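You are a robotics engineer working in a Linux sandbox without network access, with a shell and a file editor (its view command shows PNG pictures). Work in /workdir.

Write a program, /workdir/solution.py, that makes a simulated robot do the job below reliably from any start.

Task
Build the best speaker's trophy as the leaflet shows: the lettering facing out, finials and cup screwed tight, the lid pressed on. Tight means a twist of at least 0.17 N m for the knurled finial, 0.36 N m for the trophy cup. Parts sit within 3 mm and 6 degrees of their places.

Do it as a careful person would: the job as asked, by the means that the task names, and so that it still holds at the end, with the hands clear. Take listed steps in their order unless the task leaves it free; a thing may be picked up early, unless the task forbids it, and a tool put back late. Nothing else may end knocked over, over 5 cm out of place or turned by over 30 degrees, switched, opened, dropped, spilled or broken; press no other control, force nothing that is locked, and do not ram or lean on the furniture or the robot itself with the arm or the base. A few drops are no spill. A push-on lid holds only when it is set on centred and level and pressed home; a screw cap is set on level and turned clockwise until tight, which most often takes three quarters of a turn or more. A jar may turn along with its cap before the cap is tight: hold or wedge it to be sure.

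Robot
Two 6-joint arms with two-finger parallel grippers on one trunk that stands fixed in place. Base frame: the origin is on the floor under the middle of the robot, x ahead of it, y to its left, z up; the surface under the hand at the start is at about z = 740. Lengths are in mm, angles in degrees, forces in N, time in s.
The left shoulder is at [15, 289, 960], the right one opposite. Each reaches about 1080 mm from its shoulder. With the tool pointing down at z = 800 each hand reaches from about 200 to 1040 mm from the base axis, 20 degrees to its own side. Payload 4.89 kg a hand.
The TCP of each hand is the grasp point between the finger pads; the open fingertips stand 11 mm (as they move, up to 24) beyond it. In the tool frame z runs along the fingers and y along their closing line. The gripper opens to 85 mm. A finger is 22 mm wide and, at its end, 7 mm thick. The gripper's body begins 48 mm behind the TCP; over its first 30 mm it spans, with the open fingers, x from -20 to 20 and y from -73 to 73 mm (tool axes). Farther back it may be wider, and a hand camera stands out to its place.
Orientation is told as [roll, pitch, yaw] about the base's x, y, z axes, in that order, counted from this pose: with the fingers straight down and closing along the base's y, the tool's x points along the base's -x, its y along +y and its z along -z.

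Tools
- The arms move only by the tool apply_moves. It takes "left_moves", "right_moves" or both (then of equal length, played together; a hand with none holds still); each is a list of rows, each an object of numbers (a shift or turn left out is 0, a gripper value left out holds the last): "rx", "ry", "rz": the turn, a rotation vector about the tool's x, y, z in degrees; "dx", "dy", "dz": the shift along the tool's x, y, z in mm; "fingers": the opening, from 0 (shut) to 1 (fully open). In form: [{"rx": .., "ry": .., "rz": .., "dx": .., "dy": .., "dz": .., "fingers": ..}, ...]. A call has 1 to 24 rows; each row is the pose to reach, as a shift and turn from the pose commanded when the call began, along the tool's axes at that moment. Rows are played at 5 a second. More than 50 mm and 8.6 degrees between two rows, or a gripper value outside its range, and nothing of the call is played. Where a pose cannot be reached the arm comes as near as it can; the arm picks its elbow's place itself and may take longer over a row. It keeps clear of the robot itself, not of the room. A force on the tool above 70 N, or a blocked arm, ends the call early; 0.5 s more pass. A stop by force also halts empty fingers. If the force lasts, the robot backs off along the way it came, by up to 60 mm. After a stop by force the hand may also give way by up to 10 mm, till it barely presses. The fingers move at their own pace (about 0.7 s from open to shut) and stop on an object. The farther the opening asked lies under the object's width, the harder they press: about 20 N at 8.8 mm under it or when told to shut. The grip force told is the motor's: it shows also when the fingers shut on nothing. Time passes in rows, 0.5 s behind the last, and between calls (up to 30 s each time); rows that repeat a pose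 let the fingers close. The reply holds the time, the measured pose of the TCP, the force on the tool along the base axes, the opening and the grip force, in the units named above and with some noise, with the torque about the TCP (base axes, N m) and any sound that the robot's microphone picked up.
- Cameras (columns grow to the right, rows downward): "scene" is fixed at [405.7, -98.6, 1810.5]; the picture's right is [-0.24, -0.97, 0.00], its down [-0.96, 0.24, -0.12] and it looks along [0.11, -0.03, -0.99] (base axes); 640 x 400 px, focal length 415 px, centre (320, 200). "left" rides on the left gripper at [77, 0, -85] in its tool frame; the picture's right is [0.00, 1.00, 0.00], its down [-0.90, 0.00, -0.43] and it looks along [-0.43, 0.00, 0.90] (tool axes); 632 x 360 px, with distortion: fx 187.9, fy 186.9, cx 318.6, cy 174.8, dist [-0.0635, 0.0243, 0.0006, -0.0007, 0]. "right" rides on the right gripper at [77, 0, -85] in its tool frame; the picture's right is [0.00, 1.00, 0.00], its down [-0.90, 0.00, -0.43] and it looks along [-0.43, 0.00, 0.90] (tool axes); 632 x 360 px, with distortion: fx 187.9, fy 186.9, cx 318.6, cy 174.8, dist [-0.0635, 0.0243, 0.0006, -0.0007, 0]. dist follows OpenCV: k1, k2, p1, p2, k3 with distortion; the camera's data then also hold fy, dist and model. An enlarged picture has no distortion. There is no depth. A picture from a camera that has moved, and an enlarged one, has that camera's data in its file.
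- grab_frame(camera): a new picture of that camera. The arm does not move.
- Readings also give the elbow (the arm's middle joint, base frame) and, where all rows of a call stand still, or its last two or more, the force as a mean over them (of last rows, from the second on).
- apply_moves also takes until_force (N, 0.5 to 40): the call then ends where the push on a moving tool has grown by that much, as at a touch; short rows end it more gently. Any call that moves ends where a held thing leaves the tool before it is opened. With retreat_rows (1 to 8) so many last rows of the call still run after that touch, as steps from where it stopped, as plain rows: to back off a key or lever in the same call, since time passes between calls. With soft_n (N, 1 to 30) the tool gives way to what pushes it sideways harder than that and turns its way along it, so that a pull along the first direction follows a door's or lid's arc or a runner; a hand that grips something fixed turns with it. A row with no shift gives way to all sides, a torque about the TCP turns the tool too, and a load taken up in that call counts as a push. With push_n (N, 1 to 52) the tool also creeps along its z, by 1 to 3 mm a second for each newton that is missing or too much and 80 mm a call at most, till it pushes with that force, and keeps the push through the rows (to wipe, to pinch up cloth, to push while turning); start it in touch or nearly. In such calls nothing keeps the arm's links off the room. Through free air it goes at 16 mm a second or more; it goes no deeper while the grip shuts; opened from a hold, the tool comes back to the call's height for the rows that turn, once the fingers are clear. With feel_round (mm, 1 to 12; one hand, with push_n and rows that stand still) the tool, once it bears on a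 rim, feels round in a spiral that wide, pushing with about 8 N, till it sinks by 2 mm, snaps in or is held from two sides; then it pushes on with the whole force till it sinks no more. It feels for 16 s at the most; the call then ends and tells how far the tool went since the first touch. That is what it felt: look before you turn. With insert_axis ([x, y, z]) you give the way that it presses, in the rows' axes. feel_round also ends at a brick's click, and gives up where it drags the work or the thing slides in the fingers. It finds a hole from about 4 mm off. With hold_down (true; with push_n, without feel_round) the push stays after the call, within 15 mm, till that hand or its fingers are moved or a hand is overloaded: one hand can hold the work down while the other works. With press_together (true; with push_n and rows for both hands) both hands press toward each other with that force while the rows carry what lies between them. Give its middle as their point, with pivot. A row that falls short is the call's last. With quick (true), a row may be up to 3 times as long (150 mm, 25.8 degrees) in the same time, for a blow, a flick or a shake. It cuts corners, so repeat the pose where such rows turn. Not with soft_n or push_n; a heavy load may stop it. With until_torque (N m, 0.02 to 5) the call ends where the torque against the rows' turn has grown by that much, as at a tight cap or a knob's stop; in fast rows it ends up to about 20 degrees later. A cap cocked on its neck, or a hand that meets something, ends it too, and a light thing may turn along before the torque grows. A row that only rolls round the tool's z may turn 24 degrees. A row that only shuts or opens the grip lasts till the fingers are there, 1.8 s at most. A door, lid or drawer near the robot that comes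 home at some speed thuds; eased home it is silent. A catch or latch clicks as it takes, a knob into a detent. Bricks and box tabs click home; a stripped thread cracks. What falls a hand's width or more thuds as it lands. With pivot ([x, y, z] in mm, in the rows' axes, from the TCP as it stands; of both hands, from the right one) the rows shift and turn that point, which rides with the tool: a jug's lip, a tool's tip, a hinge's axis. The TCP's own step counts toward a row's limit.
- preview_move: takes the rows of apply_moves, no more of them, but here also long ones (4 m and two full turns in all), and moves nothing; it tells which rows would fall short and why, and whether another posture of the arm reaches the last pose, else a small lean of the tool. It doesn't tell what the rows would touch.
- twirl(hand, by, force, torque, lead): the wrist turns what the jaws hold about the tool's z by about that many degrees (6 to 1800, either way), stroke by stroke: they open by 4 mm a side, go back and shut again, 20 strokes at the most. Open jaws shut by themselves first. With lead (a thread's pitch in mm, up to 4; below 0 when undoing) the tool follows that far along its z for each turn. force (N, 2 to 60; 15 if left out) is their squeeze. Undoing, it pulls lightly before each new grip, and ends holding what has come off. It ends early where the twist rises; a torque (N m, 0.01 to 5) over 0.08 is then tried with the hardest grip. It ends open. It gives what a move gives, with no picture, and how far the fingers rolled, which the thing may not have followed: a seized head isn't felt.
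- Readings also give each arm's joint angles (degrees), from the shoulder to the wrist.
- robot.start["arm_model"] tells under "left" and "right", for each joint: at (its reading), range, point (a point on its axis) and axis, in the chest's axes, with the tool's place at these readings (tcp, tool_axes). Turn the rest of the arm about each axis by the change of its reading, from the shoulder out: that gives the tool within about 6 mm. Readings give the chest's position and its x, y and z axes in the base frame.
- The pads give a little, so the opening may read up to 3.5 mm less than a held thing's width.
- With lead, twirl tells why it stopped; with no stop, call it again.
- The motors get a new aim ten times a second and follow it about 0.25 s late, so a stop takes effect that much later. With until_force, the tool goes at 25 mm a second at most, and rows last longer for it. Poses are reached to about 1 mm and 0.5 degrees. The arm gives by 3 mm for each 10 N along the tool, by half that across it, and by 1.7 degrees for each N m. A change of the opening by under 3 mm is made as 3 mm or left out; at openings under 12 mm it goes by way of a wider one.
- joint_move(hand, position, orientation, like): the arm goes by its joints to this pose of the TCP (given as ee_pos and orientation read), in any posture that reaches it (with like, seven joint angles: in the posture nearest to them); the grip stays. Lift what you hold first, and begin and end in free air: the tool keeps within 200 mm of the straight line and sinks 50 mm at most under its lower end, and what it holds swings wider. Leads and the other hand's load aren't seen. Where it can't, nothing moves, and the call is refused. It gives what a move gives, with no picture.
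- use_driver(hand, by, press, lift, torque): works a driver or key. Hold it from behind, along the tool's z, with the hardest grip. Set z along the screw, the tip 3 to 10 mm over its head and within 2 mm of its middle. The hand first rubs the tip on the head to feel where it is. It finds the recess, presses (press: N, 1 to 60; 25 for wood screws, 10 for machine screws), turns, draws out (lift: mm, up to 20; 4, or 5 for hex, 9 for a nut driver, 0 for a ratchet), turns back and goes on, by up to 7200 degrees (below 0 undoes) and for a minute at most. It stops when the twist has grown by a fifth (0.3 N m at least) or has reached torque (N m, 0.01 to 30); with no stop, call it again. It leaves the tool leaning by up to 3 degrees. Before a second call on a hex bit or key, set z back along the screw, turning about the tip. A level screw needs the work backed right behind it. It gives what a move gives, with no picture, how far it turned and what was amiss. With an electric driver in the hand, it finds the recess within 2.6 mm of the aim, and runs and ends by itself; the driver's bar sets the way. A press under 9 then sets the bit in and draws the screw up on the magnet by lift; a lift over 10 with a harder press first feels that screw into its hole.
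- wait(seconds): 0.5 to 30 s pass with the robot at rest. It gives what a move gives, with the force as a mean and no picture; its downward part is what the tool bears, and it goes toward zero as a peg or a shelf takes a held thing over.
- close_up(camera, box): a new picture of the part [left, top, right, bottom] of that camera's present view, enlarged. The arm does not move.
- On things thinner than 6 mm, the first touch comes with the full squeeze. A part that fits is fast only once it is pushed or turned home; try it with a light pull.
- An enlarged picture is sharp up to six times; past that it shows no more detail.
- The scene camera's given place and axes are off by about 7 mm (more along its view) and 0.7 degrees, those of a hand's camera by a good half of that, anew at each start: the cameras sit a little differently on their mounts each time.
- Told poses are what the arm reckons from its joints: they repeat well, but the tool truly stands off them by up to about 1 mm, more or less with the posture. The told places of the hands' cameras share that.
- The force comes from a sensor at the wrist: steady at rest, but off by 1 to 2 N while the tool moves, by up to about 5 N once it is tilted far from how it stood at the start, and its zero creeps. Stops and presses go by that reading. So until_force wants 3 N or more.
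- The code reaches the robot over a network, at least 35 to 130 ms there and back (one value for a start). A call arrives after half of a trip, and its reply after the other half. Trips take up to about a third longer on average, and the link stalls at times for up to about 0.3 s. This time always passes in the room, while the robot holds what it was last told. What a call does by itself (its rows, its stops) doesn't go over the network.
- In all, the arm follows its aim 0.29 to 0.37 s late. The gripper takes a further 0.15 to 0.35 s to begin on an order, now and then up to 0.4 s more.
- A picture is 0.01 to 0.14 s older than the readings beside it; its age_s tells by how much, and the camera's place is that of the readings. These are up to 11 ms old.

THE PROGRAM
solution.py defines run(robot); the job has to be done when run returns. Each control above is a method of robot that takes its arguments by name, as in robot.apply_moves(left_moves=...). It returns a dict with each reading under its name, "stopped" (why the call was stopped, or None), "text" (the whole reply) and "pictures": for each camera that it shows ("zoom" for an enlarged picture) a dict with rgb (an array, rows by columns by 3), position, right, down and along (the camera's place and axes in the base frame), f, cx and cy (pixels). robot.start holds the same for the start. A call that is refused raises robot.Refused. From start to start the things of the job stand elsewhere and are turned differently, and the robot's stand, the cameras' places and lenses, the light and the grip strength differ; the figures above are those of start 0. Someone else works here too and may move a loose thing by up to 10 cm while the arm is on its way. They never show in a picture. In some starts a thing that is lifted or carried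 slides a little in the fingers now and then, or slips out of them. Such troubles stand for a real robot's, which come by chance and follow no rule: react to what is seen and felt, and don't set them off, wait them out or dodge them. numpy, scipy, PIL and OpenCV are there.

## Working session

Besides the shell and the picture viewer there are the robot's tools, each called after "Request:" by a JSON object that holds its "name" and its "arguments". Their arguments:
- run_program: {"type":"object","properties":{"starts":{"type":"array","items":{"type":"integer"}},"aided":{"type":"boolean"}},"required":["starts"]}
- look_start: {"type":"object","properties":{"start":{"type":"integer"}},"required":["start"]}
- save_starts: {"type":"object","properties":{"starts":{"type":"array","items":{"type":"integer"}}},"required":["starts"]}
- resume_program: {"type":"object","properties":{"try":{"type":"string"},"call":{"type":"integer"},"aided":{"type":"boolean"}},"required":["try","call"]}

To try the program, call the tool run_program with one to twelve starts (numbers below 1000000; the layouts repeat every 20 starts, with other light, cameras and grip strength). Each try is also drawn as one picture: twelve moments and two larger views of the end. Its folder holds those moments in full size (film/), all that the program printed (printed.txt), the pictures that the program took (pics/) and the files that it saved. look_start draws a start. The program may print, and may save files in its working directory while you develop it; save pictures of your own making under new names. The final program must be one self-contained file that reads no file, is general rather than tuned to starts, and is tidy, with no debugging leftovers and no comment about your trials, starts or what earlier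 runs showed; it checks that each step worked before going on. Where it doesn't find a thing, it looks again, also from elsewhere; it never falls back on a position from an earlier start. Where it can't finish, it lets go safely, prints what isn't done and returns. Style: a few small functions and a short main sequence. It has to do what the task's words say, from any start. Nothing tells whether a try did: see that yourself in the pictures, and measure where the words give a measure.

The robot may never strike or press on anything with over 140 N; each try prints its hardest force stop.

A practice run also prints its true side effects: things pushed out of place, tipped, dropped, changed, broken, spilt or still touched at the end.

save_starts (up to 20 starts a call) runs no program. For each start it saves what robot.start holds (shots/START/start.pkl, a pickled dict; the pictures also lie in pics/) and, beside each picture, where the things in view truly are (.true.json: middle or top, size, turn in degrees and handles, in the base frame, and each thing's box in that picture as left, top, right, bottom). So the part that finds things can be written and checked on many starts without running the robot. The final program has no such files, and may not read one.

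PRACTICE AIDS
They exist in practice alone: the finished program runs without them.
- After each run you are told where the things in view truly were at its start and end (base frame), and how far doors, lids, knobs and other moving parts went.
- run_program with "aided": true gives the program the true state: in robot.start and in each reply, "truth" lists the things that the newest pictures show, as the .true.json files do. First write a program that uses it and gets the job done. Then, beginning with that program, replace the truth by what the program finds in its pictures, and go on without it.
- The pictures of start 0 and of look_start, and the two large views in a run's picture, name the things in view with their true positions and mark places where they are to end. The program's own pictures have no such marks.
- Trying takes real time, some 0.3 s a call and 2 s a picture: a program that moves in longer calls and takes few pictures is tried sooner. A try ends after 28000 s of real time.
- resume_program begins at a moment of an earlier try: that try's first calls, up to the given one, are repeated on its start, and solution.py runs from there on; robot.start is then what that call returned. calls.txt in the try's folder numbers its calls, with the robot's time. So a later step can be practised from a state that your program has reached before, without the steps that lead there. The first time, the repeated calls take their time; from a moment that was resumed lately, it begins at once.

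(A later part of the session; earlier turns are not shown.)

```bash
cd /workdir; cat src/30_find.py; cat dev/rec.sh dev/ev.sh dev/x12.py dev/dbg.py
```

```text
# ---------------------------------------------------------------- finding things on the table

PERIOD = {"base": 360, "plate": 360, "bubble": 360, "holder": 180, "shelf": 180, "cup": 180}
IN_HOLDER = {"plate": pose((-32, 0, 4)), "bubble": pose((50, 0, 4))}
REVERSIBLE = ("foot", "column", "riser")
WORK_AREA = np.array([[170, -720], [930, 380]])


class Thing:
    """A shape at a pose."""

    def __init__(self, name, T, shape=None):
        self.name, self.T, self.shape = name, T, shape or SHAPES[name]

    @property
    def middle(self):
        return moved(self.T, self.shape.middle)

    @property
    def upright(self):
        return bool(self.T[2, 2] > 0.9)

    @property
    def points(self):
        return moved(self.T, self.shape.points)

    def shares_place(self, other):
        a, b = (cv2.convexHull(thing.points[:, :2].astype(np.float32)) for thing in (self, other))
        return cv2.intersectConvexConvex(a, b)[0] > 0.3 * min(cv2.contourArea(a), cv2.contourArea(b))


def in_work_area(point):
    return (point > WORK_AREA[0]).all() and (point < WORK_AREA[1]).all()


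def patches(view, mask, height):
    """The hulls of the patches in a mask of the view, taken to lie at this height."""
    mask = cv2.morphologyEx(mask.astype(np.uint8), cv2.MORPH_OPEN, np.ones((4, 4)))
    for border in cv2.findContours(mask, cv2.RETR_EXTERNAL, cv2.CHAIN_APPROX_NONE)[0]:
        yield np.array([view.ground(pixel, height)[:2] for pixel in cv2.convexHull(border)[:, 0]], np.float32)


def leaflets(view, table):
    """The leaflet, known by its foot: the long near edge of a white patch."""
    for ring in patches(view, view.colours == GREY, table):
        corners = cv2.approxPolyDP(ring, 10, True)[:, 0]
        for a, b in zip(corners, np.roll(corners, 1, 0)):
            if 350 < (a - b)[1] < 520 and in_work_area((a + b) / 2):
                yield Thing("leaflet", pose((*(a + b) / 2, table), (0, 0, np.degrees(np.arctan2(*(b - a)[::-1])))))


def overlap(views, shape, T, others):
    """How well the shape's silhouette and a patch of its colour cover each other, where it is in view."""
    covers = []
    for view in views:
        if view.shows(moved(T, shape.skin), others).mean() > 0.97:
            drawn, seen = view.drawn((shape, T)), view.colours
            away = cv2.distanceTransform((drawn == 0).astype(np.uint8), cv2.DIST_L2, 3) * view.pixel_size(T[:3, 3])
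            inner, rim = cv2.erode(drawn, np.ones((3, 3))) > 0, (away > 2) & (away < 7)
            covers.append(alike(seen[inner], drawn[inner]).mean() - (seen[rim] == shape.main_colour).mean())
    return np.mean(covers or [0])


def rated(views, thing, others=()):
    """The thing as it best fits the views, with its score."""
    T, score = fit(views, thing.shape, thing.T, ON_TABLE, others, reaches=(5, 3, 2))
    return score * overlap(views, thing.shape, T, others), Thing(thing.name, T, thing.shape)


def sightings(views, name, shape, table, others=()):
    """Scored things of this shape that stand on the table, one for each patch that could be one."""
    middle, area = (shape.body.min(0) + shape.body.max(0)) / 2, ConvexHull(shape.body[:, :2]).volume
    yaws, tried = range(0, PERIOD.get(name, 1), 5), []
    for view in views:
        for ring in patches(view, view.colours == shape.main_colour, table + middle[2]):
            place, size = np.array(cv2.minAreaRect(ring)[0]), cv2.contourArea(ring)
            if 0.5 < size / area < 4 and in_work_area(place) and all(norm(place - other) > 8 for other in tried):
                T = search([view], shape, pose((*(place - middle[:2]), table)), 8 + shape.radius / 8, yaws[::2])
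                if overlap([view], shape, T, others) > 0.45:
                    tried.append(place)
                    T = search(views, shape, fit(views, shape, T, ON_TABLE, others, reaches=(5, 3))[0], 1, yaws)
                    yield rated(views, Thing(name, T, shape), others)


def best_apart(found, wanted, least=0.4):
    """Takes the best sightings that stand apart, as many of each name as are wanted."""
    taken = []
    for score, thing in sorted(found, key=lambda sighting: -sighting[0]):
        if (score > least and sum(other.name == thing.name for other in taken) < wanted.count(thing.name)
                and not any(thing.shares_place(other) for other in taken)):
            taken.append(thing)
    return taken


def slotted(views, holder, names):
    """Those of the named parts that stand in the holder, whichever way round it is."""
    ways = [{name: fit(views, SHAPES[name], holder.T @ spin(yaw) @ place, (1, 1, 0.01, 0.01, 0.01, 0.3),
                       [(holder.shape, holder.T)], reaches=(3, 2))
             for name, place in IN_HOLDER.items() if name in names} for yaw in (0, 180)]
    best = max(ways, key=lambda way: sum(score for _, score in way.values()))
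    return [Thing(name, T) for name, (T, score) in best.items() if score > 0.4]


def lettered_pose(view, T):
    """The plate's pose T, turned so that its front is the lettered face and the lettering reads upright."""
    side = np.sign(moved(inv(T), view.camera[:3, 3])[1])
    face = np.stack(np.meshgrid(np.arange(-28, 28, 0.5), 2 * side, np.arange(34.0)), -1)[0]
    red = np.log(cv2.remap(view.rgb[..., 0], view.project(moved(T, face)).astype(np.float32), None, 1) + 8)
    pattern = np.var(red - cv2.blur(red, (1, 21)), axis=0)
    lettered = pattern[14:30].mean() > 0.15 ** 2
    if lettered and pattern[5:11].mean() > pattern[23:29].mean():
        T = T @ pose((0, 0, 34), (0, 180, 0))
    return T if lettered == (side < 0) else T @ spin(180)


def slide(view, shape, T, others, level):
    """The pose of a held part that was at T and may have slid between the pads; T itself if it has not."""
    far = search([view], shape, raised(T, -15), 24, others=others, axes=level[:3, ::2].T * [[0.35], [1]])
    (near, near_score), (far, far_score) = [fit([view], shape, start, (3, 0.01, 3, 0.01, 3, 0.01), others, level)
                                            for start in (T, far)]
    now = far if far_score > near_score + 0.05 else near
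    points, _, pixels, normals = view.outline(shape, T, others)
    shift = ((view.project(moved(now, points)) - pixels) * normals).sum(1) * view.pixel_size(moved(T, points))
    return now if np.sqrt(np.mean(shift ** 2)) > 0.7 else T


# ---------------------------------------------------------------- finding a part that has fallen

SUPPORTS = (0, 4, 16, 28)


def strays(views, colour, others, leaflet, table):
    """Where patches of a colour show more than once that none of the other shapes accounts for, the largest first."""
    found, points = [], []
    for view in views:
        known = cv2.dilate((view.drawn(*others) == colour).astype(np.uint8), np.ones((7, 7)))
        for ring in patches(view, (view.colours == colour) & (known == 0), table + 25):
            point, size = np.r_[cv2.minAreaRect(ring)[0], table + 25], cv2.contourArea(ring)
            behind = view.ground(view.project(point), table + 1)
            if size > 150 and in_work_area(point[:2]) and view.shows(behind[None], leaflet)[0]:
                found.append((size, point))
    for _, point in sorted(found, key=lambda patch: -patch[0]):
        near = [other for _, other in found if norm(point - other) < 30]
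        if len(near) > 1 and all(norm(point - other) > 35 for other in points):
            points.append(np.mean(near, axis=0))
    return points


def spectrum(picture):
    return np.fft.fft2(cv2.resize(picture.astype(np.float32), None, fx=0.25, fy=0.25, interpolation=cv2.INTER_AREA))


def evidence(view, colour, others):
    """For each pixel: 1 where something unknown of this colour shows, -1 where it does not, else about 0."""
    shown = (view.colours == colour) | (view.colours == BLACK)
    return np.select([shown & (view.drawn(*others) == colour), shown, alike(view.colours, colour)], [0, 1, -0.3], -1)


def likely_poses(views, maps, thing, table):
    """Poses near the thing, turned any way, whose silhouettes best cover the views' maps of evidence."""
    shape, point, ticks = thing.shape, thing.middle, np.arange(-24, 25, 3)
    shifts = np.array(list(product(ticks, ticks, np.arange(0, 66, 3) + table - point[2])))
    pixels = [((view.project(point + shifts) - view.project(point)) / 4).round().astype(int) for view in views]
    spectra, covers = [spectrum(map_) for map_ in maps], []
    for turn in Rotation.random(1500, random_state=0).as_rotvec(degrees=True):
        T = pose(point, turn) @ pose(-shape.middle)
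        if T[2, 2] > 0 or thing.name not in ("plate", *REVERSIBLE):
            height = moved(T, shape.points)[:, 2].min() + shifts[:, 2] - table
            cover = np.where((height > -4) & (height < max(SUPPORTS) + 4), 0, -np.inf)
            for view, map_, (u, v) in zip(views, spectra, map(np.transpose, pixels)):
                match = np.fft.ifft2(map_ * spectrum(view.drawn((shape, T)) > 0).conj()).real
                cover += match[v % match.shape[0], u % match.shape[1]]
            covers.append((cover.max(), pose(shifts[cover.argmax()]) @ T))
    return [T for _, T in sorted(covers, key=lambda pair: -pair[0])[:25]]


def levelled(shape, T, height):
    """T with its most nearly vertical axis made vertical, and the shape's underside at this height."""
    axis = T[:3, abs(T[2, :3]).argmax()]
    turn, middle = np.cross(axis, (0, 0, np.sign(axis[2]))), pose(moved(T, shape.middle))
    T = middle @ pose(turn=np.degrees(turn / np.sinc(np.arcsin(norm(turn)) / np.pi))) @ inv(middle) @ T
    return raised(T, height - moved(T, shape.points)[:, 2].min())


def tumbled(views, thing, table, others):
    """The thing as it rests near its place, whichever way, with its score; a level rest is the likelier one."""
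    shape, maps = thing.shape, [evidence(view, thing.shape.main_colour, others) for view in views]

    def cover(T):
        return sum(map_[view.drawn((shape, T)) > 0].sum() for view, map_ in zip(views, maps))

    def best_fit(starts, spread):
        fits = [fit(views, shape, T, spread, others, reaches=(16, 12, 8, 5, 3, 2)) for T in starts]
        return max([(score * min(cover(T) / most, 1), T) for T, score in fits], key=lambda pair: pair[0])

    starts = likely_poses(views, maps, thing, table)
    most = 1.1 * max(cover(starts[0]), 1000)
    free = best_fit(starts, (5, 5, 5, 15, 15, 15))
    level = best_fit([levelled(shape, T, table + height) for T in (thing.T, free[1]) for height in SUPPORTS], ON_TABLE)
    score, T = level if level[0] > free[0] - 0.1 else free
    return score, Thing(thing.name, T)
#!/bin/bash
# recovery digest
for d in "$@"; do echo "== $d"; grep -E '=====|# tumbled|#> take|# set_down|TROUBLE in (take|pick|set_down|recover|put)|SLID|lettered|# lower' $d/log.txt | sed -E "s/array//g; s/ +/ /g; s/'(engraved|speech|trophy|knurled|short|column|marble) /'/g; s/\.0//g; s/ from \[[^]]*\]//; s/# TROUBLE in/!!/; s/^ #>? //" | cut -c1-${W:-150}; done
#!/bin/bash
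# one line per run: lower heights, troubles
for d in "$@"; do echo "$d: $(grep -E '=====|# lower|TROUBLE|SLID|# wind [0-9-]{3}|NOGO|snap|#> set_down' $d/log.txt | sed -E 's/===== (...).*/|\1/; s/ *# lower //; s/ *# TROUBLE in (\w+) .*/T:\1/; s/ *# ([0-9]+) SLID.* d (\[.*\]).*rot (.*)/SLID\1\2r\3/; s/ *# wind ([0-9-]+).*/w\1/; s/.*NOGO.*/nogo/; s/.*F [^ ]+ [^ ]+ ([0-9]+).*snap.*/snap\1/; s/.*set_down.*/DOWN/' | tr -s ' ' | tr '\n' ' ')"; done
TESTS = ['plate', 'bubble', 'cup']
class Done(BaseException): pass
def fumble(b, rng):
    hand, name = b.hand, b.load.name
    if name in IN_HOLDER and rng.uniform() < 0.6:
        A = b.aloft(hand.aim)
        way = b.trophy.middle - A[:3, 3]; way[2] = 0; way /= norm(way)
        way = moved(spin(rng.choice([-70, 70]) + rng.uniform(-20, 20)), way)
        A = pose(way * rng.uniform(0, 120)) @ A
        hand.move(b.aloft(hand.aim), A)
        rows = hand.rows([pose(way * 20 * k) @ A for k in range(1, 6)])
        rows[0]['fingers'] = (PARTS[name].width + 12) / 85
    else:
        a = rng.uniform(0, 2 * np.pi); way = np.array([np.cos(a), np.sin(a), 0])
        tilt = {'plate': rng.uniform(0, 5), 'bubble': rng.uniform(0, 6), 'cup': rng.uniform(15, 35)}.get(name, rng.uniform(15, 30))
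        A = raised(hand.aim, rng.uniform(15, 90))
        hand.move(A, step=35)
        A = A @ pose(turn=way * tilt)
        hand.move(A)
        side = rng.uniform(2, 7) if name in IN_HOLDER else rng.uniform(0, 12)
        rows = hand.rows([pose(way * side * k + (0, 0, 10 * k)) @ A for k in range(1, 6)])
        rows[0]['fingers'] = (PARTS[name].width + 8) / 85
    hand.read(hand.robot.apply_moves(right_moves=rows)); hand.open_to(0)
_put = Bench.put
DONE = set()
def put(self, place):
    name = self.load.name
    if name not in DONE:
        DONE.add(name)
        fumble(self, np.random.default_rng(int(abs(self.hand.T[0, 3] * 1000))))
        raise Trouble('forced drop')
    if name not in IN_HOLDER:
        self.set_down()
        raise Done
    return _put(self, place)
Bench.put = put
def run(robot):
    b = Bench(Hand(robot, 'right')); hand = b.hand
    Hand(robot, 'left').move(aimed((380, 470, 1100), 0))
    b.find_base(); b.survey()
    for name in TESTS:
        step = next(s for s in b.todo if s[0] == name)
        try:
            mount(b, *step); b.todo.remove(step); print('MOUNTED', name)
        except Done: print('REGRIPPED', name)
        except Trouble as e:
            print('FAILED', name, e); b.empty_hand()
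    hand.move(raised(b.aloft(hand.aim), 30))
import pickle, time, traceback, re, sys
np.set_printoptions(precision=2, suppress=True, linewidth=200)
LOG = open('log.txt', 'w')
PICS = []
def log(*a):
    print(*a, file=LOG, flush=True)
def draw(view, items, name):
    im = np.clip(view.rgb, 0, 255).astype(np.uint8).copy()
    for shape, T, col in items:
        for u, v in view.outline(shape, T, (), 5)[2]:
            im[int(round(v)), int(round(u))] = col
    cv2.imwrite(name, im[..., ::-1])
def shape_name(shape):
    return next((n for n, s in SHAPES.items() if s is shape), 'trophy')
def report(tag, view, shape, T0, R, score, axes):
    draw(view, [(shape, R, (255, 0, 255))], f'n{len(PICS) - 1:03d}_{tag}_{shape_name(shape)}.jpg')
    log('  #', len(PICS) - 1, tag, shape_name(shape), '%.2f' % score, 'd', (axes[:3, :3].T @ (moved(R, shape.middle) - moved(T0, shape.middle))).round(1), 'yaw %.1f' % wrapped(heading(R) - heading(T0)), 'rot %.1f' % norm(twist(inv(T0) @ R)[3:5]))
_fit = fit
def fit(views, shape, T, spread, others=(), axes=np.eye(4), reaches=(8, 5, 3, 2, 2)):
    R, score = _fit(views, shape, T, spread, others, axes, reaches)
    fr = sys._getframe(1); who = fr.f_code.co_name
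    if who in ('sight', 'take', 'look_at_place'):
        report({'look_at_place': 'check'}.get(who, who), views[0], shape, fr.f_locals['thing'].T if who == 'sight' else T, R, score, axes)
    return R, score
_slide = slide
def slide(view, shape, T, others, level):
    R = _slide(view, shape, T, others, level)
    report('still' if R is T else 'SLID', view, shape, T, R, agreement([view], shape, R, np.zeros((1, 3)), 2, others)[0], level)
    return R
_read = Hand.read
def read(self, reply, aim=None):
    _read(self, reply, aim); self.truth = reply.get('truth')
    extra = [l for l in reply['text'].split('\n') if not l.startswith(('left', 'right', 'chest', 't:', 'force stops')) and l.strip() and 'truth' not in l and 'stops so far' not in l]
    text = ' | '.join(extra).replace('(right hand): ', '').replace('the force on the tool changed by as much as was asked', 'TOUCH')
    text = re.sub(r'; the commanded pose [^|]*', '', text)
    fr = sys._getframe(1)
    while fr.f_code.co_name in ('play', 'move', 'read', 'new') and fr.f_back: fr = fr.f_back
    log('t%.1f' % reply['t'], fr.f_code.co_name[:5], ' '.join('%.1f' % v for v in bearing(self.T)), 'g%.1f/%.0f' % (self.gap, reply[self.side + '_gripper_force']), 'F', ' '.join('%.1f' % v for v in reply[self.side + '_contact_force']), 'Q', ' '.join('%.2f' % v for v in reply[self.side + '_ft_torque']), 'j%.0f' % self.roll, ('!! ' + text[:500]) if text else '')
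Hand.read = read
def picture(self, box):
    reply = self.robot.close_up(camera=self.side, box=[int(side) for side in box])
    p = reply['pictures']['zoom']
    PICS.append(dict(pic={k: v for k, v in p.items() if k != 'rgb'}, n=len(PICS), T=self.T, gap=self.gap, truth=reply.get('truth'), t=reply.get('t'), mount=self.lens.mount, scale=self.lens.scale))
    pickle.dump(PICS, open('pics.pkl', 'wb'))
    return View(p, self.lens, self.T, gripper(round(self.gap))[0])
Hand.picture = picture
def traced(owner, name, show=lambda *a: '', before=None):
    old = getattr(owner, name) if owner else globals()[name]
    def new(*a, **k):
        if before: log('  #>', name, before(*a))
        try:
            r = old(*a, **k)
        except Exception as e:
            if not getattr(e, 'logged', 0): log('  # TROUBLE in', name, e if isinstance(e, Trouble) else traceback.format_exc())
            e.logged = 1
            raise
        if show: log('  #', name, show(r, *a))
        return r
    setattr(owner, name, new) if owner else globals().__setitem__(name, new)
traced(Bench, 'find_base', lambda r, b: (twist(b.hand.lens.mount), round(b.hand.lens.scale, 4), twist(b.trophy.T)))
traced(Bench, 'survey', lambda r, b, *a: ' '.join('%s(%.0f,%.0f)' % (t.name, *t.middle[:2]) + '!' * int(t.T[2, 2] < .9) for t in b.things + b.leaflet))
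traced(Bench, 'lower', lambda r, *a: '%.1f' % r)
traced(Bench, 'roomiest', lambda r, *a: 'room %.1f %s' % (r[1], None if r[0] is None else bearing(r[0][1]).round(0)))
traced(Bench, 'set_down', lambda r, *a: twist(r.T), lambda *a: '')
traced(Bench, 'take', None, lambda b, t, w: (t.name, t.middle.round(1), 'span %.0f' % span(t.name, inv(w[0]) @ w[1]), 'slant %.0f' % np.degrees(np.arccos(np.clip(-w[0][:3, 2] @ w[1][:3, 2], -1, 1)))))
traced(None, 'lettered_pose', lambda r, v, T: (twist(inv(T) @ r)[3:].round(), 'top', r[:3, 2].round(1), 'front', -r[:3, 1].round(1)))
traced(None, 'strays', lambda r, *a: [p[:2].round().tolist() for p in r])
_tumbled = tumbled
def tumbled(views, thing, table, others):
    s, t = _tumbled(views, thing, table, others)
    draw(views[1], [(t.shape, t.T, (255, 0, 255))], f'n{len(PICS) - 2:03d}_tumbled_{t.name}.jpg')
    near = [(k['name'], k['centre'], k['tilt']) for k in (PICS[-2]['truth'] or []) if norm(np.array(k['centre']) - t.middle) < 25]
    log('  # tumbled', len(PICS) - 3, t.name, '%.2f' % s, t.middle.round(1), 'tilt %.0f' % np.degrees(np.arccos(np.clip(t.T[2, 2], -1, 1))), 'from', thing.middle.round(), near)
    return s, t
def true_yaw(hand):
    near = [t for t in (hand.truth or []) if t['name'] in ('knurled finial', 'trophy cup', 'trophy base') and norm(np.array(t['centre'][:2]) - hand.T[:2, 3]) < 14]
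    return ' '.join('%s %.1f z%.2f' % (t['name'][-3:], t['yaw'], t['centre'][2]) for t in near)
traced(None, 'wind', lambda r, hand, *a: '%.0f q%.2f %s' % (r, hand.torque, true_yaw(hand)))
for _n in ('pick', 'put'): traced(Bench, _n)
for _n in ('screw', 'press', 'check', 'recover'): traced(None, _n)
_mount = mount
def mount(bench, name, position):
    log('=====', name, position)
    pickle.dump(dict(things=[(t.name, t.T) for t in bench.things], leaflet=[t.T for t in bench.leaflet], lens=bench.hand.lens.__dict__, table=bench.table, left=len(bench.todo)), open(f'state{12 - len(bench.todo)}.pkl', 'wb'))
    return _mount(bench, name, position)
_best_apart = best_apart
def best_apart(found, wanted, least=0.4):
    found = list(found); r = _best_apart(found, wanted, least)
    if least == 0.4: log('  # scores', ' '.join('%s%.2f' % (t.name[:3], s) + '*' * any(t is k for k in r) for s, t in sorted(found, key=lambda f: -f[0]) if s > 0.3 and (any(t is k for k in r) or not any(t.name == k.name and norm(t.middle - k.middle) < 8 for k in r))))
    return r

_can = Hand.can_go
def can_go(self, *st):
    r = _can(self, *st)
    if not r: log('  # NOGO', bearing(st[-1]).round())
    return r
Hand.can_go = can_go
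```

```bash
cd /workdir; sed -n 160,232p src/50_job.py
```

```text
        raise Trouble("the base was not found")

    def survey(self, roll=0):
        """Finds the trophy, the leaflet, the holder and those of the remaining parts that stand as they should."""
        views, trophy, wanted = list(self.overlook(roll)), self.trophy, ["holder"] + [name for name, _ in self.todo]
        self.leaflet = self.leaflet or list(leaflets(views[0], self.table))
        found = [rated(views, trophy), *sightings(views, "base", trophy.shape, self.table)]
        for name in sorted(set(wanted) - set(IN_HOLDER)):
            found += sightings(views, name, SHAPES[name], self.table, [(trophy.shape, trophy.T)])
        self.things = [trophy]
        for thing in best_apart(found, wanted + ["base"]):
            if thing.name == "base":
                trophy.T = thing.T
            else:
                self.things += [thing] + (slotted(views, thing, wanted) if thing.name == "holder" else [])
        return views

    def inspect(self, thing):
        """From three close looks: how well the thing is seen near its place, and how it rests there."""
        views = [self.look_from(thing, yaw, tilt) for yaw, tilt in ((-70, 0), (0, 15), (70, 0))]
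        return tumbled(views, thing, self.table, self.around(thing))

    def look_for(self, name, views):
        """Looks closely at the surveyed parts of this name and, while one is missing, at strays of their colour."""
        shape, wanted, found = SHAPES[name], [other for other, _ in self.todo if other == name], []
        seen = [thing for thing in self.things if thing.name == name]
        points = strays(views, shape.main_colour, self.around(None), [(leaf.shape, leaf.T) for leaf in self.leaflet],
                        self.table)
        self.things = [thing for thing in self.things if thing.name != name]
        for thing in seen + [Thing(name, pose(point - shape.middle)) for point in points[:3]]:
            if len(best_apart(found, wanted, 0.6)) < len(wanted):
                found.append(self.inspect(thing))
        sure = best_apart(found, wanted, SEEN)
        self.things += sure + [thing for thing in seen if not any(map(thing.shares_place, sure))]

    def find(self, name):
        """A part of this name; if none is known, the table is searched again from other angles."""
        for roll in (20, -20, 0):
            if not any(thing.name == name for thing in self.things):
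                self.look_for(name, self.survey(roll))
        for thing in self.things:
            if thing.name == name:
                return thing
        raise Trouble(f"no {name} was found")

    def sight(self, thing, reach, view=None, behind=()):
        """Looks at a thing closely and corrects its pose; it has to be seen within reach of where it was."""
        view = view or self.hand.look(thing.middle, 2 * (thing.shape.radius + reach))
        others = [*self.around(thing), *behind]
        T = search([view], thing.shape, thing.T, reach, others=others) if reach else thing.T
        T, score = fit([view], thing.shape, T, ON_TABLE, others)
        if score < SEEN:
            raise Trouble(f"the {thing.name} is not where it was")
        thing.T = T

    def read_face(self, thing):
        """Sights the plate or the bubble by its face, and notes which way round the lettering is."""
        view = self.look_from(thing, wrapped(heading(thing.T) + 90, 180))
        self.sight(thing, 8, view)
        if thing.name == "plate":
            thing.T = lettered_pose(view, thing.T)

    def look_at_place(self, name, place):
        """The part as it is seen at its place on the trophy, if it is there."""
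        thing, square = Thing(name, self.trophy.T @ place), wrapped(heading(self.trophy.T) + 90, 180)
        for yaw in (square, square + 45, square - 45):
            view = self.look_from(thing, yaw)
            self.sight(self.trophy, 10, behind=[(thing.shape, self.trophy.T @ place)])
            thing.T, score = fit([view], thing.shape, self.trophy.T @ place, (1, 0.5, 3, 0.01, 4, 2),
                                 self.around(thing), self.trophy.T)
            if score > SEEN:
                return thing
        return None
```

```bash
cd /workdir; ls runs | tail -12; W=170 dev/rec.sh runs/027_start134 runs/027_start136 runs/027_start137 runs/027_start140
```

```text
026_start130
026_start131
027_start132
027_start133
027_start134
027_start135
027_start136
027_start137
027_start138
027_start139
027_start140
027_start141
== runs/027_start134
===== plate (0, -33, 31)
lettered_pose (([-0., -0., -0.]), 'top', ([-0., 0., 1.]), 'front', ([-1. , 0.1, -0. ]))
take ('plate', ([645.4, -76.8, 761.2]), 'span 4', 'slant 0')
tumbled 28 plate 0.82 [643.7 -75.9 760.3] tilt 12 [('plate', [643, -76, 761], 11)]
lettered_pose (([ -0., 0., 180.]), 'top', ([-0.2, 0. , 1. ]), 'front', ([-1. , 0.1, -0.2]))
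take ('plate', ([644. , -75.7, 760.3]), 'span 4', 'slant 30')
lower -1
set_down [ 350. -170. 740.24 -0. -0. -150. ]
lettered_pose (([ 0., -0., 0.]), 'top', ([-0., 0., 1.]), 'front', ([-0.5, 0.9, -0. ]))
take ('plate', ([ 350. , -168.6, 757.2]), 'span 4', 'slant 0')
lower 0.4
===== bubble (0, 12, 16)
take ('bubble', ([ 638.8, -158.5, 771.2]), 'span 8', 'slant 0')
tumbled 57 bubble -0.75 [638.2 -64. 765. ] tilt 160 []
tumbled 60 bubble 0.85 [ 692.7 -137.4 744.3] tilt 90 [('bubble', [693, -137, 744], 90)]
take ('bubble', ([ 692.5, -137.6, 744.2]), 'span 44', 'slant 45')
 !! take the hand met something on its way down to the bubble
tumbled 71 bubble 0.86 [ 692.7 -137.5 744.3] tilt 90 [('bubble', [693, -137, 744], 90)]
take ('bubble', ([ 692.6, -137.5, 744.3]), 'span 44', 'slant 45')
 !! take the hand met something on its way down to the bubble
tumbled 82 bubble -0.73 [638.3 -62.9 766.5] tilt 161 []
tumbled 85 bubble 0.86 [ 692.6 -137.4 744.3] tilt 90 [('bubble', [693, -137, 744], 90)]
take ('bubble', ([ 692.6, -137.7, 744.3]), 'span 44', 'slant 45')
 !! take the hand met something on its way down to the bubble
tumbled 96 bubble -0.73 [637.4 -63.3 765.6] tilt 159 []
tumbled 99 bubble 0.85 [ 692.6 -137.5 744.2] tilt 90 [('bubble', [693, -137, 744], 90)]
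take ('bubble', ([ 692.8, -137.7, 744.2]), 'span 44', 'slant 45')
 !! take the hand met something on its way down to the bubble
tumbled 110 bubble -0.84 [643.4 -54.5 765.3] tilt 159 []
tumbled 113 bubble 0.86 [ 692.7 -137.5 744.2] tilt 90 [('bubble', [693, -137, 744], 90)]
take ('bubble', ([ 692.7, -137.5, 744.2]), 'span 44', 'slant 45')
 !! take the hand met something on its way down to the bubble
tumbled 124 bubble -0.70 [639. -57. 771.1] tilt 153 []
tumbled 127 bubble 0.85 [ 692.6 -137.4 744.2] tilt 90 [('bubble', [693, -137, 744], 90)]
take ('bubble', ([ 692.6, -137.6, 744.2]), 'span 44', 'slant 45')
 !! take the hand met something on its way down to the bubble
tumbled 138 bubble -0.72 [638.2 -60.8 771. ] tilt 149 []
tumbled 141 bubble 0.84 [ 692.4 -137.5 744.3] tilt 90 [('bubble', [693, -137, 744], 90)]
take ('bubble', ([ 692.5, -137.5, 744.3]), 'span 44', 'slant 45')
 !! take the hand met something on its way down to the bubble
===== cup (0, 12, 140)
take ('cup', ([ 423.3, -343.1, 769.2]), 'span 53', 'slant 0')
tumbled 160 cup 0.80 [ 243.9 -357.7 763.4] tilt 75 [('cup', [244, -358, 763], 74)]
take ('cup', ([ 243.9, -357.7, 763.4]), 'span 58', 'slant 30')
lower 0
set_down [ 320. -170. 740.24 0. 0. 30. ]
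tumbled 166 cup 0.80 [ 320.5 -171.1 769.2] tilt 0 [('cup', [321, -171, 769], 0)]
take ('cup', ([ 320.5, -171.1, 769.2]), 'span 53', 'slant 0')
lower -0.3
set_down [ 320. -170. 740.24 0. 0. 0. ]
== runs/027_start136
===== plate (0, -33, 31)
lettered_pose (([ 0., -0., 0.]), 'top', ([-0., 0., 1.]), 'front', ([-1., 0., -0.]))
take ('plate', ([689. , -33.1, 760.4]), 'span 4', 'slant 0')
tumbled 28 plate 0.73 [686.2 -25.8 772.4] tilt 0 [('plate', [686, -25, 773], 0)]
lettered_pose (([ 0., -0., 0.]), 'top', ([-0., 0., 1.]), 'front', ([-1., 0., -0.]))
take ('plate', ([685.7, -26.1, 772.4]), 'span 4', 'slant 0')
lower 0.4
===== bubble (0, 12, 16)
take ('bubble', ([ 689.1, -114.6, 770.4]), 'span 8', 'slant 0')
tumbled 53 bubble 0.89 [739. -3.6 748. ] tilt 84 [('bubble', [738, -3, 748], 83)]
take ('bubble', ([738.4, -3.7, 748. ]), 'span 44', 'slant 90')
 !! take the hand met something on its way down to the bubble
tumbled 64 bubble 0.88 [739. -3.6 747.9] tilt 84 [('bubble', [738, -3, 748], 83)]
take ('bubble', ([738.6, -3.9, 747.9]), 'span 44', 'slant 90')
 !! take the hand met something on its way down to the bubble
tumbled 75 bubble 0.88 [739. -3.4 748.2] tilt 85 [('bubble', [738, -3, 748], 83)]
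take ('bubble', ([738.2, -3.4, 748.2]), 'span 44', 'slant 90')
 !! take the hand met something on its way down to the bubble
tumbled 86 bubble 0.89 [739. -3.5 748. ] tilt 84 [('bubble', [738, -3, 748], 83)]
take ('bubble', ([738.6, -3.7, 748. ]), 'span 44', 'slant 90')
 !! take the hand met something on its way down to the bubble
tumbled 97 bubble 0.89 [739. -3.6 747.8] tilt 84 [('bubble', [738, -3, 748], 83)]
 !! pick the bubble cannot be gripped where it is
tumbled 107 bubble 0.88 [739.1 -3.4 747.8] tilt 83 [('bubble', [738, -3, 748], 83)]
 !! pick the bubble cannot be gripped where it is
tumbled 117 bubble 0.87 [739. -3.5 747.9] tilt 84 [('bubble', [738, -3, 748], 83)]
 !! pick the bubble cannot be gripped where it is
===== cup (0, 12, 140)
take ('cup', ([418.6, -43.8, 768.4]), 'span 53', 'slant 0')
tumbled 135 cup 0.84 [444.4 -59. 762.6] tilt 75 [('cup', [444, -59, 763], 74)]
take ('cup', ([444.4, -59. , 762.6]), 'span 77', 'slant 45')
lower -0.2
set_down [ 440. -230. 739.42 0. 0. 60. ]
tumbled 141 cup 0.78 [ 439.8 -228.8 768.4] tilt 0 [('cup', [440, -229, 769], 0)]
take ('cup', ([ 439.8, -228.8, 768.4]), 'span 53', 'slant 0')
lower 0
set_down [ 440. -230. 739.42 0. 0. 180. ]
== runs/027_start137
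===== plate (0, -33, 31)
lettered_pose (([0., 0., 0.]), 'top', ([-0., 0., 1.]), 'front', ([-1. , -0.1, -0. ]))
take ('plate', ([698.3, -55.3, 761.2]), 'span 4', 'slant 0')
tumbled 28 plate 0.75 [ 750.9 -183.8 757.2] tilt 0 [('plate', [750, -184, 757], 0)]
lettered_pose (([ -0., 0., 180.]), 'top', ([-0., -0., 1.]), 'front', ([-1. , -0.1, -0. ]))
take ('plate', ([ 751. , -184. , 757.2]), 'span 4', 'slant 0')
lower -0
===== bubble (0, 12, 16)
take ('bubble', ([ 708.2, -135.4, 771.2]), 'span 8', 'slant 0')
tumbled 53 bubble 0.83 [ 747. -184.7 744.2] tilt 90 [('bubble', [746, -184, 744], 90)]
take ('bubble', ([ 747.3, -184.3, 744.2]), 'span 44', 'slant 90')
 !! take the hand met something on its way down to the bubble
tumbled 64 bubble 0.82 [ 747.1 -184.7 744.2] tilt 90 [('bubble', [746, -184, 744], 90)]
take ('bubble', ([ 747.3, -184.4, 744.2]), 'span 44', 'slant 90')
 !! take the hand met something on its way down to the bubble
tumbled 75 bubble 0.83 [ 747.2 -184.6 744.2] tilt 90 [('bubble', [746, -184, 744], 90)]
take ('bubble', ([ 747.1, -184.3, 744.2]), 'span 44', 'slant 135')
 !! take the hand met something on its way down to the bubble
tumbled 86 bubble 0.82 [ 747.2 -184.7 744.2] tilt 90 [('bubble', [746, -184, 744], 90)]
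take ('bubble', ([ 746.8, -184.4, 744.2]), 'span 44', 'slant 135')
 !! take the hand met something on its way down to the bubble
tumbled 97 bubble 0.83 [ 747.2 -184.6 744.2] tilt 90 [('bubble', [746, -184, 744], 90)]
take ('bubble', ([ 747.3, -184.4, 744.2]), 'span 44', 'slant 90')
 !! take the hand met something on its way down to the bubble
tumbled 108 bubble 0.83 [ 747.3 -184.6 744.2] tilt 90 [('bubble', [746, -184, 744], 90)]
take ('bubble', ([ 747.4, -184.8, 744.2]), 'span 44', 'slant 135')
 !! take the hand met something on its way down to the bubble
tumbled 119 bubble 0.83 [ 747.1 -184.5 744.2] tilt 90 [('bubble', [746, -184, 744], 90)]
take ('bubble', ([ 747.1, -184.5, 744.2]), 'span 44', 'slant 90')
125 SLID bubble 0.82 d [ 1.1 0. -3.4] yaw 125.8 rot 0.7
lower -2.9
set_down [336.5 136.62 744.22 29.58 110.4 110.4 ]
tumbled 126 bubble 0.84 [349.6 158.7 744.2] tilt 90 [('bubble', [349, 158, 744], 90)]
take ('bubble', ([349.7, 158.8, 744.2]), 'span 44', 'slant 45')
lower -0.1
set_down [350. 160. 740.22 0. 0. 150. ]
tumbled 133 bubble 0.75 [350. 159.8 767.2] tilt 0 [('bubble', [350, 160, 767], 0)]
take ('bubble', ([350.3, 160.5, 767.2]), 'span 8', 'slant 0')
lower -0.4
===== cup (0, 12, 140)
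take ('cup', ([ 528.1, -314.5, 769.2]), 'span 53', 'slant 0')
tumbled 157 cup 0.79 [ 551.6 -354.2 763.2] tilt 74 [('cup', [551, -354, 763], 74)]
take ('cup', ([ 551.6, -354.2, 763.2]), 'span 58', 'slant 45')
lower 0.5
set_down [ 320. -170. 740.22 0. 0. -30. ]
tumbled 163 cup 0.76 [ 321.5 -169.2 769.2] tilt 0 [('cup', [321, -169, 769], 0)]
take ('cup', ([ 321.5, -169.2, 769.2]), 'span 53', 'slant 0')
lower -0.2
set_down [ 320. -170. 740.22 0. 0. 30. ]
== runs/027_start140
===== plate (0, -33, 31)
lettered_pose (([0., 0., 0.]), 'top', ([-0., -0., 1.]), 'front', ([-1. , -0.1, -0. ]))
take ('plate', ([ 754.7, -150.7, 760.4]), 'span 4', 'slant 0')
tumbled 28 plate 0.80 [ 721.2 -232. 741.4] tilt 90 [('plate', [720, -232, 742], 90)]
lettered_pose (([ -0., -0., 180.]), 'top', ([1. , 0.1, 0. ]), 'front', ([-0., 0., 1.]))
take ('plate', ([ 721.2, -231. , 741.4]), 'span 70', 'slant 90')
 !! take the hand met something on its way down to the plate
tumbled 39 plate 0.82 [ 721.1 -231.9 741.4] tilt 90 [('plate', [720, -232, 742], 90)]
lettered_pose (([180., 0., 0.]), 'top', ([1. , 0.1, 0. ]), 'front', ([-0., -0., 1.]))
take ('plate', ([ 720.7, -231.5, 741.4]), 'span 70', 'slant 90')
 !! take the hand met something on its way down to the plate
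tumbled 50 plate 0.82 [ 721. -231.8 741.4] tilt 90 [('plate', [720, -232, 742], 90)]
lettered_pose (([ 0., 0., 180.]), 'top', ([ 1. , 0.1, -0. ]), 'front', ([0., 0., 1.]))
take ('plate', ([ 720.4, -232. , 741.4]), 'span 70', 'slant 90')
 !! take the hand met something on its way down to the plate
tumbled 61 plate 0.83 [ 721.1 -232. 741.4] tilt 90 [('plate', [720, -232, 742], 90)]
lettered_pose (([ 0., 0., 180.]), 'top', ([1. , 0.1, 0. ]), 'front', ([-0., -0., 1.]))
take ('plate', ([ 720.7, -231.1, 741.4]), 'span 70', 'slant 90')
 !! take the hand met something on its way down to the plate
tumbled 72 plate 0.82 [ 721.1 -231.9 741.4] tilt 90 [('plate', [720, -232, 742], 90)]
lettered_pose (([ 0., 0., 180.]), 'top', ([1. , 0.1, 0. ]), 'front', ([-0., -0., 1.]))
 !! pick the plate cannot be gripped where it is
tumbled 82 plate 0.83 [ 721.1 -231.8 741.4] tilt 90 [('plate', [720, -232, 742], 90)]
lettered_pose (([ 0., 0., 180.]), 'top', ([1. , 0.1, 0. ]), 'front', ([-0., -0., 1.]))
 !! pick the plate cannot be gripped where it is
 !! recover the arm did not get through: stopped in row 12 (right hand): the arm was blocked (upper arm on something outside); the commanded pose is now the measured one
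===== bubble (0, 12, 16)
take ('bubble', ([ 763.2, -230.7, 770.4]), 'span 8', 'slant 0')
tumbled 107 bubble 0.85 [ 802.4 -134.2 751.4] tilt 78 [('bubble', [802, -134, 752], 77)]
take ('bubble', ([ 802.1, -134.2, 751.4]), 'span 44', 'slant 90')
 !! take the hand met something on its way down to the bubble
tumbled 118 bubble 04 [ 198.9 -218.7 759.4] tilt 90 []
tumbled 121 bubble 0.13 [ 221.1 -171.9 743.4] tilt 90 []
tumbled 124 bubble 0.45 [ 729.2 -219.3 743.4] tilt 90 [('plate', [720, -232, 742], 90)]
 !! pick the arm did not get through: stopped in row 10 (right hand): the arm was blocked (upper arm on something outside); the commanded pose is now the measured one
tumbled 141 bubble 0.50 [ 731.9 -241. 743.4] tilt 90 [('plate', [720, -232, 742], 90)]
tumbled 144 bubble 0.14 [ 219.9 -152.8 743.4] tilt 90 []
tumbled 153 bubble 03 [ 195.3 -214.4 770.4] tilt 0 []
tumbled 156 bubble 0.86 [ 802.4 -134.2 751.6] tilt 78 [('bubble', [802, -134, 752], 77)]
take ('bubble', ([ 802.3, -134.3, 751.6]), 'span 44', 'slant 90')
 !! take the hand met something on its way down to the bubble
tumbled 167 bubble 0.50 [ 729.1 -219.3 743.4] tilt 90 [('plate', [720, -232, 742], 90)]
tumbled 170 bubble 0.14 [ 220.1 -149. 743.4] tilt 90 []
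take ('bubble', ([ 727.4, -219.5, 743.4]), 'span 44', 'slant 90')
 !! take the bubble is not where it was
tumbled 181 bubble 0.47 [ 729.1 -219.4 743.4] tilt 90 [('plate', [720, -232, 742], 90)]
tumbled 190 bubble 03 [ 195.6 -202.7 770.4] tilt 0 []
tumbled 193 bubble 0.86 [ 802.7 -134.3 750.9] tilt 78 [('bubble', [802, -134, 752], 77)]
take ('bubble', ([ 802.4, -134.7, 750.9]), 'span 44', 'slant 90')
 !! take the hand met something on its way down to the bubble
 !! recover the arm did not get through: None
tumbled 210 bubble 0.46 [ 729.3 -219.5 743.4] tilt 90 [('plate', [720, -232, 742], 90)]
tumbled 219 bubble 0.16 [ 196.7 -201.4 756. ] tilt 34 []
tumbled 222 bubble 0.84 [ 802.5 -134.2 751.4] tilt 78 [('bubble', [802, -134, 752], 77)]
take ('bubble', ([ 802.4, -134.3, 751.3]), 'span 44', 'slant 90')
 !! take the hand met something on its way down to the bubble
===== cup (0, 12, 140)
take ('cup', ([ 624.2, -506.4, 768.4]), 'span 53', 'slant 0')
tumbled 241 cup 0.79 [ 657.2 -495.5 763.2] tilt 75 [('cup', [657, -496, 763], 74)]
take ('cup', ([ 657.2, -495.5, 763.2]), 'span 80', 'slant 45')
lower 0.9
set_down [ 410. -320. 739.43 0. 0. 60. ]
 !! pick the arm did not get through: stopped in row 13 (right hand): the arm was blocked; the commanded pose is now the measured one
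 !! recover the arm did not get through: stopped in row 13 (right hand): the arm was blocked; the commanded pose is now the measured one
 !! recover the arm did not get through: stopped in row 13 (right hand): the arm was blocked; the commanded pose is now the measured one
 !! recover the arm did not get through: stopped in row 13 (right hand): the arm was blocked; the commanded pose is now the measured one
 !! recover the arm did not get through: stopped in row 13 (right hand): the arm was blocked; the commanded pose is now the measured one
```

```bash
cd /workdir; for s in 134 136 137 140; do echo "=== $s"; grep -n -B9 'TROUBLE in take the hand met' runs/027_start$s/log.txt | cut -c1-230 | head -32; done
```

```text
=== 134
161-  # 63 sight bubble 0.82 d [-0.2 -0.2 -0. ] yaw -2.8 rot 0.4
162-  # roomiest room -inf None
163-  # roomiest room -4.2 [ 697. -158.  764.  -77.  -45.   -0.]
164-  # roomiest room -5.9 [ 695. -149.  763.  -77.   -0.   -0.]
165-  #> take ('bubble', array([ 692.5, -137.6,  744.2]), 'span 44', 'slant 45')
166-t381.8 trave 697.0 -157.7 809.3 -77.2 -45.3 -0.1 g66.0/0 F -0.9 0.0 -0.2 Q 0.07 -0.03 -0.09 j68 
167-  # 64 sight bubble 0.99 d [ 0.1  0.2 -0. ] yaw -6.2 rot 0.2
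168-t383.6 open_ 697.1 -157.7 809.4 -77.2 -45.3 -0.1 g60.1/0 F -0.8 0.0 -0.3 Q 0.08 -0.02 -0.08 j68 
169-t386.4 take 697.6 -157.6 769.9 -77.9 -45.3 -0.3 g60.1/0 F -0.3 -0.6 0.7 Q 0.13 0.04 -0.07 j68 !! stopped in row 11 TOUCH
170:  # TROUBLE in take the hand met something on its way down to the bubble
--
188-  # roomiest room -inf None
189-  # roomiest room -2.7 [ 697. -158.  764.  103.   45.    0.]
190-  # roomiest room -6.3 [ 695. -149.  763.  -77.   -0.   -0.]
191-  #> take ('bubble', array([ 692.6, -137.5,  744.3]), 'span 44', 'slant 45')
192-t454.4 trave 697.2 -158.0 914.5 102.8 45.4 -0.0 g66.0/0 F -0.6 -0.5 -0.3 Q 0.11 0.02 -0.07 j-112 
193-t456.5 trave 697.2 -157.5 809.0 102.7 45.3 0.0 g66.0/0 F -0.6 0.1 -0.5 Q 0.09 0.01 -0.06 j-112 
194-  # 75 sight bubble 0.82 d [-0.5  0.5 -0. ] yaw 21.6 rot 0.1
195-t458.3 open_ 697.2 -157.5 809.1 102.7 45.3 0.0 g60.1/0 F -0.6 0.2 -0.5 Q 0.07 0.00 -0.05 j-112 
196-t461.1 take 697.2 -158.0 770.2 102.6 45.3 0.2 g60.1/1 F -0.7 -0.3 0.6 Q 0.09 0.05 -0.06 j-112 !! stopped in row 11 TOUCH
197:  # TROUBLE in take the hand met something on its way down to the bubble
--
218-  # 88 sight bubble 0.87 d [ 0.  -0.3 -0. ] yaw -3.0 rot 0.2
219-  # roomiest room -inf None
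220-  # roomiest room -2.7 [ 697. -158.  764.  -77.  -45.   -0.]
221-  # roomiest room -6.2 [ 695. -149.  763.  -77.   -0.   -0.]
222-  #> take ('bubble', array([ 692.6, -137.7,  744.3]), 'span 44', 'slant 45')
223-t560.6 trave 696.8 -158.7 809.3 -77.3 -44.9 -0.1 g66.0/0 F -0.6 -0.1 -0.3 Q 0.09 0.01 -0.06 j68 
224-  # 89 sight bubble 0.98 d [ 0.3  0.4 -0. ] yaw -1.9 rot 0.0
225-t562.2 open_ 696.8 -158.7 809.3 -77.3 -44.9 -0.1 g60.1/0 F -0.4 0.1 -0.4 Q 0.08 0.03 -0.04 j68 
226-t565.1 take 697.4 -157.9 770.1 -77.5 -44.9 -0.3 g60.1/0 F -0.1 -0.2 0.5 Q 0.06 0.05 -0.01 j68 !! stopped in row 11 TOUCH
227:  # TROUBLE in take the hand met something on its way down to the bubble
=== 136
135-  # 56 sight bubble 0.84 d [-0.6 -0.1 -0. ] yaw -0.8 rot 0.8
136-  # roomiest room -inf None
137-  # roomiest room -inf None
138-  # roomiest room 1.1 [749.   0. 762.   3.   6. -15.]
139-  #> take ('bubble', array([738.4,  -3.7, 748. ]), 'span 44', 'slant 90')
140-t328.1 trave 749.1 0.7 807.2 3.1 6.4 -15.2 g66.2/0 F -2.4 0.7 1.4 Q -0.03 -0.32 0.07 j24 
141-  # 57 sight bubble 0.92 d [ 0.8 -1.5 -0. ] yaw 1.2 rot 1.2
142-t330.1 open_ 749.1 0.7 807.4 3.1 6.4 -15.2 g60.3/0 F -2.1 1.0 1.4 Q -0.05 -0.28 0.06 j24 
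143-t333.4 take 749.5 1.0 766.8 4.5 6.4 -14.7 g60.3/0 F -1.7 -1.0 2.2 Q 0.08 -0.25 0.06 j23 !! stopped in row 13 TOUCH
144:  # TROUBLE in take the hand met something on its way down to the bubble
--
161-  # 67 sight bubble 0.85 d [-0.4 -0.4 -0. ] yaw -0.6 rot 0.6
162-  # roomiest room -inf None
163-  # roomiest room -inf None
164-  # roomiest room 1.1 [749.   0. 762.   3.   6. -15.]
165-  #> take ('bubble', array([738.6,  -3.9, 747.9]), 'span 44', 'slant 90')
166-t410.2 trave 749.3 0.7 807.1 3.6 6.4 -15.2 g66.2/0 F -2.1 0.1 0.9 Q 0.02 -0.28 0.07 j24 
167-  # 68 sight bubble 0.92 d [ 0.6 -1.3 -0. ] yaw 1.0 rot 1.0
168-t411.9 open_ 749.3 0.7 807.2 3.6 6.4 -15.2 g60.3/0 F -2.3 0.4 1.0 Q -0.01 -0.30 0.06 j24 
169-t415.1 take 749.8 -0.1 767.6 4.5 6.4 -15.1 g60.3/0 F -1.7 -0.4 2.0 Q -0.01 -0.19 0.05 j23 !! stopped in row 13 TOUCH
170:  # TROUBLE in take the hand met something on its way down to the bubble
--
187-  # 78 sight bubble 0.83 d [-0.8  0.  -0. ] yaw -1.3 rot 1.3
188-  # roomiest room -inf None
189-  # roomiest room -inf None
190-  # roomiest room 1.2 [749.   0. 762.   3.   5. -14.]
191-  #> take ('bubble', array([738.2,  -3.4, 748.2]), 'span 44', 'slant 90')
192-t489.9 trave 749.2 1.0 807.3 2.7 5.5 -14.3 g66.2/0 F -0.9 0.5 1.3 Q -0.02 -0.10 0.03 j25 
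193-  # 79 sight bubble 0.95 d [ 0.7 -1.6 -0. ] yaw 1.6 rot 1.5
194-t492.0 open_ 749.2 1.0 807.4 2.7 5.5 -14.3 g60.3/0 F -1.2 0.3 0.9 Q 0.00 -0.14 0.04 j25 
195-t495.6 take 750.1 0.7 766.3 4.3 5.5 -13.7 g60.3/0 F -1.9 -0.4 2.2 Q -0.01 -0.19 0.05 j23 !! stopped in row 14 TOUCH
196:  # TROUBLE in take the hand met something on its way down to the bubble
=== 137
133-  # 56 sight bubble 0.78 d [ 0.3  0.4 -0. ] yaw 4.2 rot 1.0
134-  # roomiest room -inf None
135-  # roomiest room -inf None
136-  # roomiest room -2.3 [ 758. -178.  763.   30.   -0.    0.]
137-  #> take ('bubble', array([ 747.3, -184.3,  744.2]), 'span 44', 'slant 90')
138-t298.5 trave 757.8 -178.4 808.5 29.6 -0.1 0.2 g66.0/0 F 0.0 -0.5 0.5 Q 0.06 -0.02 0.01 j-21 
139-  # 57 sight bubble 0.85 d [-0.2  0.4 -0. ] yaw 7.4 rot 0.6
140-t300.2 open_ 757.8 -178.4 808.6 29.6 -0.1 0.2 g60.0/0 F 0.0 -0.4 0.6 Q 0.06 -0.01 0.01 j-21 
141-t302.7 take 757.3 -177.1 774.8 30.1 -0.1 0.3 g60.0/0 F 0.2 -0.7 1.8 Q 0.08 0.04 -0.01 j-22 !! stopped in row 10 TOUCH
142:  # TROUBLE in take the hand met something on its way down to the bubble
--
159-  # 67 sight bubble 0.79 d [ 0.2  0.3 -0. ] yaw -6.3 rot 0.4
160-  # roomiest room -inf None
161-  # roomiest room -inf None
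162-  # roomiest room -2.6 [ 758. -178.  763.   30.   -0.    0.]
163-  #> take ('bubble', array([ 747.3, -184.4,  744.2]), 'span 44', 'slant 90')
164-t374.4 trave 758.0 -178.2 808.2 30.0 -0.1 0.1 g66.0/0 F 0.5 0.0 0.1 Q 0.02 0.06 0.01 j-21 
165-  # 68 sight bubble 0.85 d [-0.2  0.6 -0. ] yaw 5.7 rot 0.3
166-t376.3 open_ 758.0 -178.2 808.3 30.0 -0.1 0.1 g60.0/0 F 0.6 0.0 -0.1 Q 0.00 0.09 0.01 j-21 
167-t378.9 take 757.8 -177.3 774.7 30.0 -0.1 0.2 g60.0/0 F 0.1 -0.4 1.0 Q 0.10 -0.01 -0.01 j-21 !! stopped in row 10 TOUCH
168:  # TROUBLE in take the hand met something on its way down to the bubble
--
185-  # 78 sight bubble 0.77 d [-0.1  0.3 -0. ] yaw -0.7 rot 0.4
186-  # roomiest room -inf None
187-  # roomiest room -inf None
188-  # roomiest room -3.9 [ 749. -183.  764.   30.   45.    0.]
189-  #> take ('bubble', array([ 747.1, -184.3,  744.2]), 'span 44', 'slant 135')
190-t444.8 trave 749.5 -183.0 809.7 30.1 45.1 0.2 g66.0/0 F 0.7 -0.8 -0.3 Q 0.16 0.04 0.09 j-21 
191-  # 79 sight bubble 0.86 d [ 0.4  0.7 -0. ] yaw -34.4 rot 0.2
192-t446.6 open_ 749.5 -183.0 809.9 30.1 45.1 0.2 g60.0/0 F 0.6 -0.8 -0.3 Q 0.17 0.03 0.08 j-21 
193-t449.9 take 750.8 -181.8 769.5 29.8 45.4 0.5 g60.0/0 F 0.8 -0.8 0.2 Q 0.15 0.09 0.10 j-21 !! stopped in row 13 TOUCH
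194:  # TROUBLE in take the hand met something on its way down to the bubble
=== 140
65-  # lettered_pose (array([ -0.,  -0., 180.]), 'top', array([1. , 0.1, 0. ]), 'front', array([-0.,  0.,  1.]))
66-  # roomiest room -inf None
67-  # roomiest room -inf None
68-  # roomiest room -1.6 [ 732. -230.  756.    7.    0.   -0.]
69-  #> take ('plate', array([ 721.2, -231. ,  741.4]), 'span 70', 'slant 90')
70-t177.2 trave 731.6 -230.5 801.0 6.9 -0.0 0.2 g84.8/0 F 0.2 0.2 0.1 Q -0.02 0.04 0.02 j-2 
71-  # 32 sight plate 0.85 d [-0.4 -1.3 -0. ] yaw -141.1 rot 0.2
72-t178.5 open_ 731.6 -230.5 801.1 6.9 -0.0 0.2 g84.8/0 F -0.1 0.1 0.1 Q -0.01 0.02 0.02 j-2 
73-t181.4 take 731.7 -230.4 766.4 6.8 -0.0 0.3 g85.2/0 F 0.6 0.2 1.3 Q -0.01 0.02 -0.01 j-2 !! stopped in row 11 TOUCH
74:  # TROUBLE in take the hand met something on its way down to the plate
--
92-  # lettered_pose (array([180.,   0.,   0.]), 'top', array([1. , 0.1, 0. ]), 'front', array([-0., -0.,  1.]))
93-  # roomiest room -inf None
94-  # roomiest room -inf None
95-  # roomiest room -1.0 [ 732. -230.  756.    7.    0.    0.]
96-  #> take ('plate', array([ 720.7, -231.5,  741.4]), 'span 70', 'slant 90')
97-t250.2 trave 731.2 -230.1 800.9 7.0 0.1 0.1 g84.8/0 F 0.2 0.4 0.4 Q -0.07 0.03 0.02 j-2 
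98-  # 43 sight plate 0.84 d [-0.1 -0.6 -0. ] yaw 135.2 rot 0.1
99-t251.5 open_ 731.2 -230.1 801.0 7.0 0.1 0.1 g84.8/0 F 0.1 0.4 0.4 Q -0.07 0.02 0.03 j-2 
100-t254.2 take 731.4 -230.3 766.4 7.0 0.1 0.3 g85.2/0 F 0.9 -0.3 1.2 Q 0.04 0.08 -0.01 j-2 !! stopped in row 10 TOUCH
101:  # TROUBLE in take the hand met something on its way down to the plate
--
119-  # lettered_pose (array([  0.,   0., 180.]), 'top', array([ 1. ,  0.1, -0. ]), 'front', array([0., 0., 1.]))
120-  # roomiest room -inf None
121-  # roomiest room -inf None
122-  # roomiest room 0.2 [ 731. -230.  756.    8.   -0.    0.]
123-  #> take ('plate', array([ 720.4, -232. ,  741.4]), 'span 70', 'slant 90')
124-t323.9 trave 730.0 -230.7 801.0 7.6 -0.1 -0.0 g84.8/0 F 0.1 0.3 0.2 Q -0.05 0.03 0.03 j-3 
125-  # 54 sight plate 0.89 d [ 0.2 -0.1 -0. ] yaw 4.2 rot 0.6
126-t325.3 open_ 730.0 -230.7 801.0 7.6 -0.0 0.0 g84.8/0 F 0.1 0.3 0.1 Q -0.04 0.02 0.04 j-3 
127-t328.1 take 732.2 -230.9 766.5 7.1 -0.0 0.1 g85.2/1 F 0.3 -0.6 0.5 Q 0.08 -0.03 -0.02 j-2 !! stopped in row 11 TOUCH
128:  # TROUBLE in take the hand met something on its way down to the plate
```

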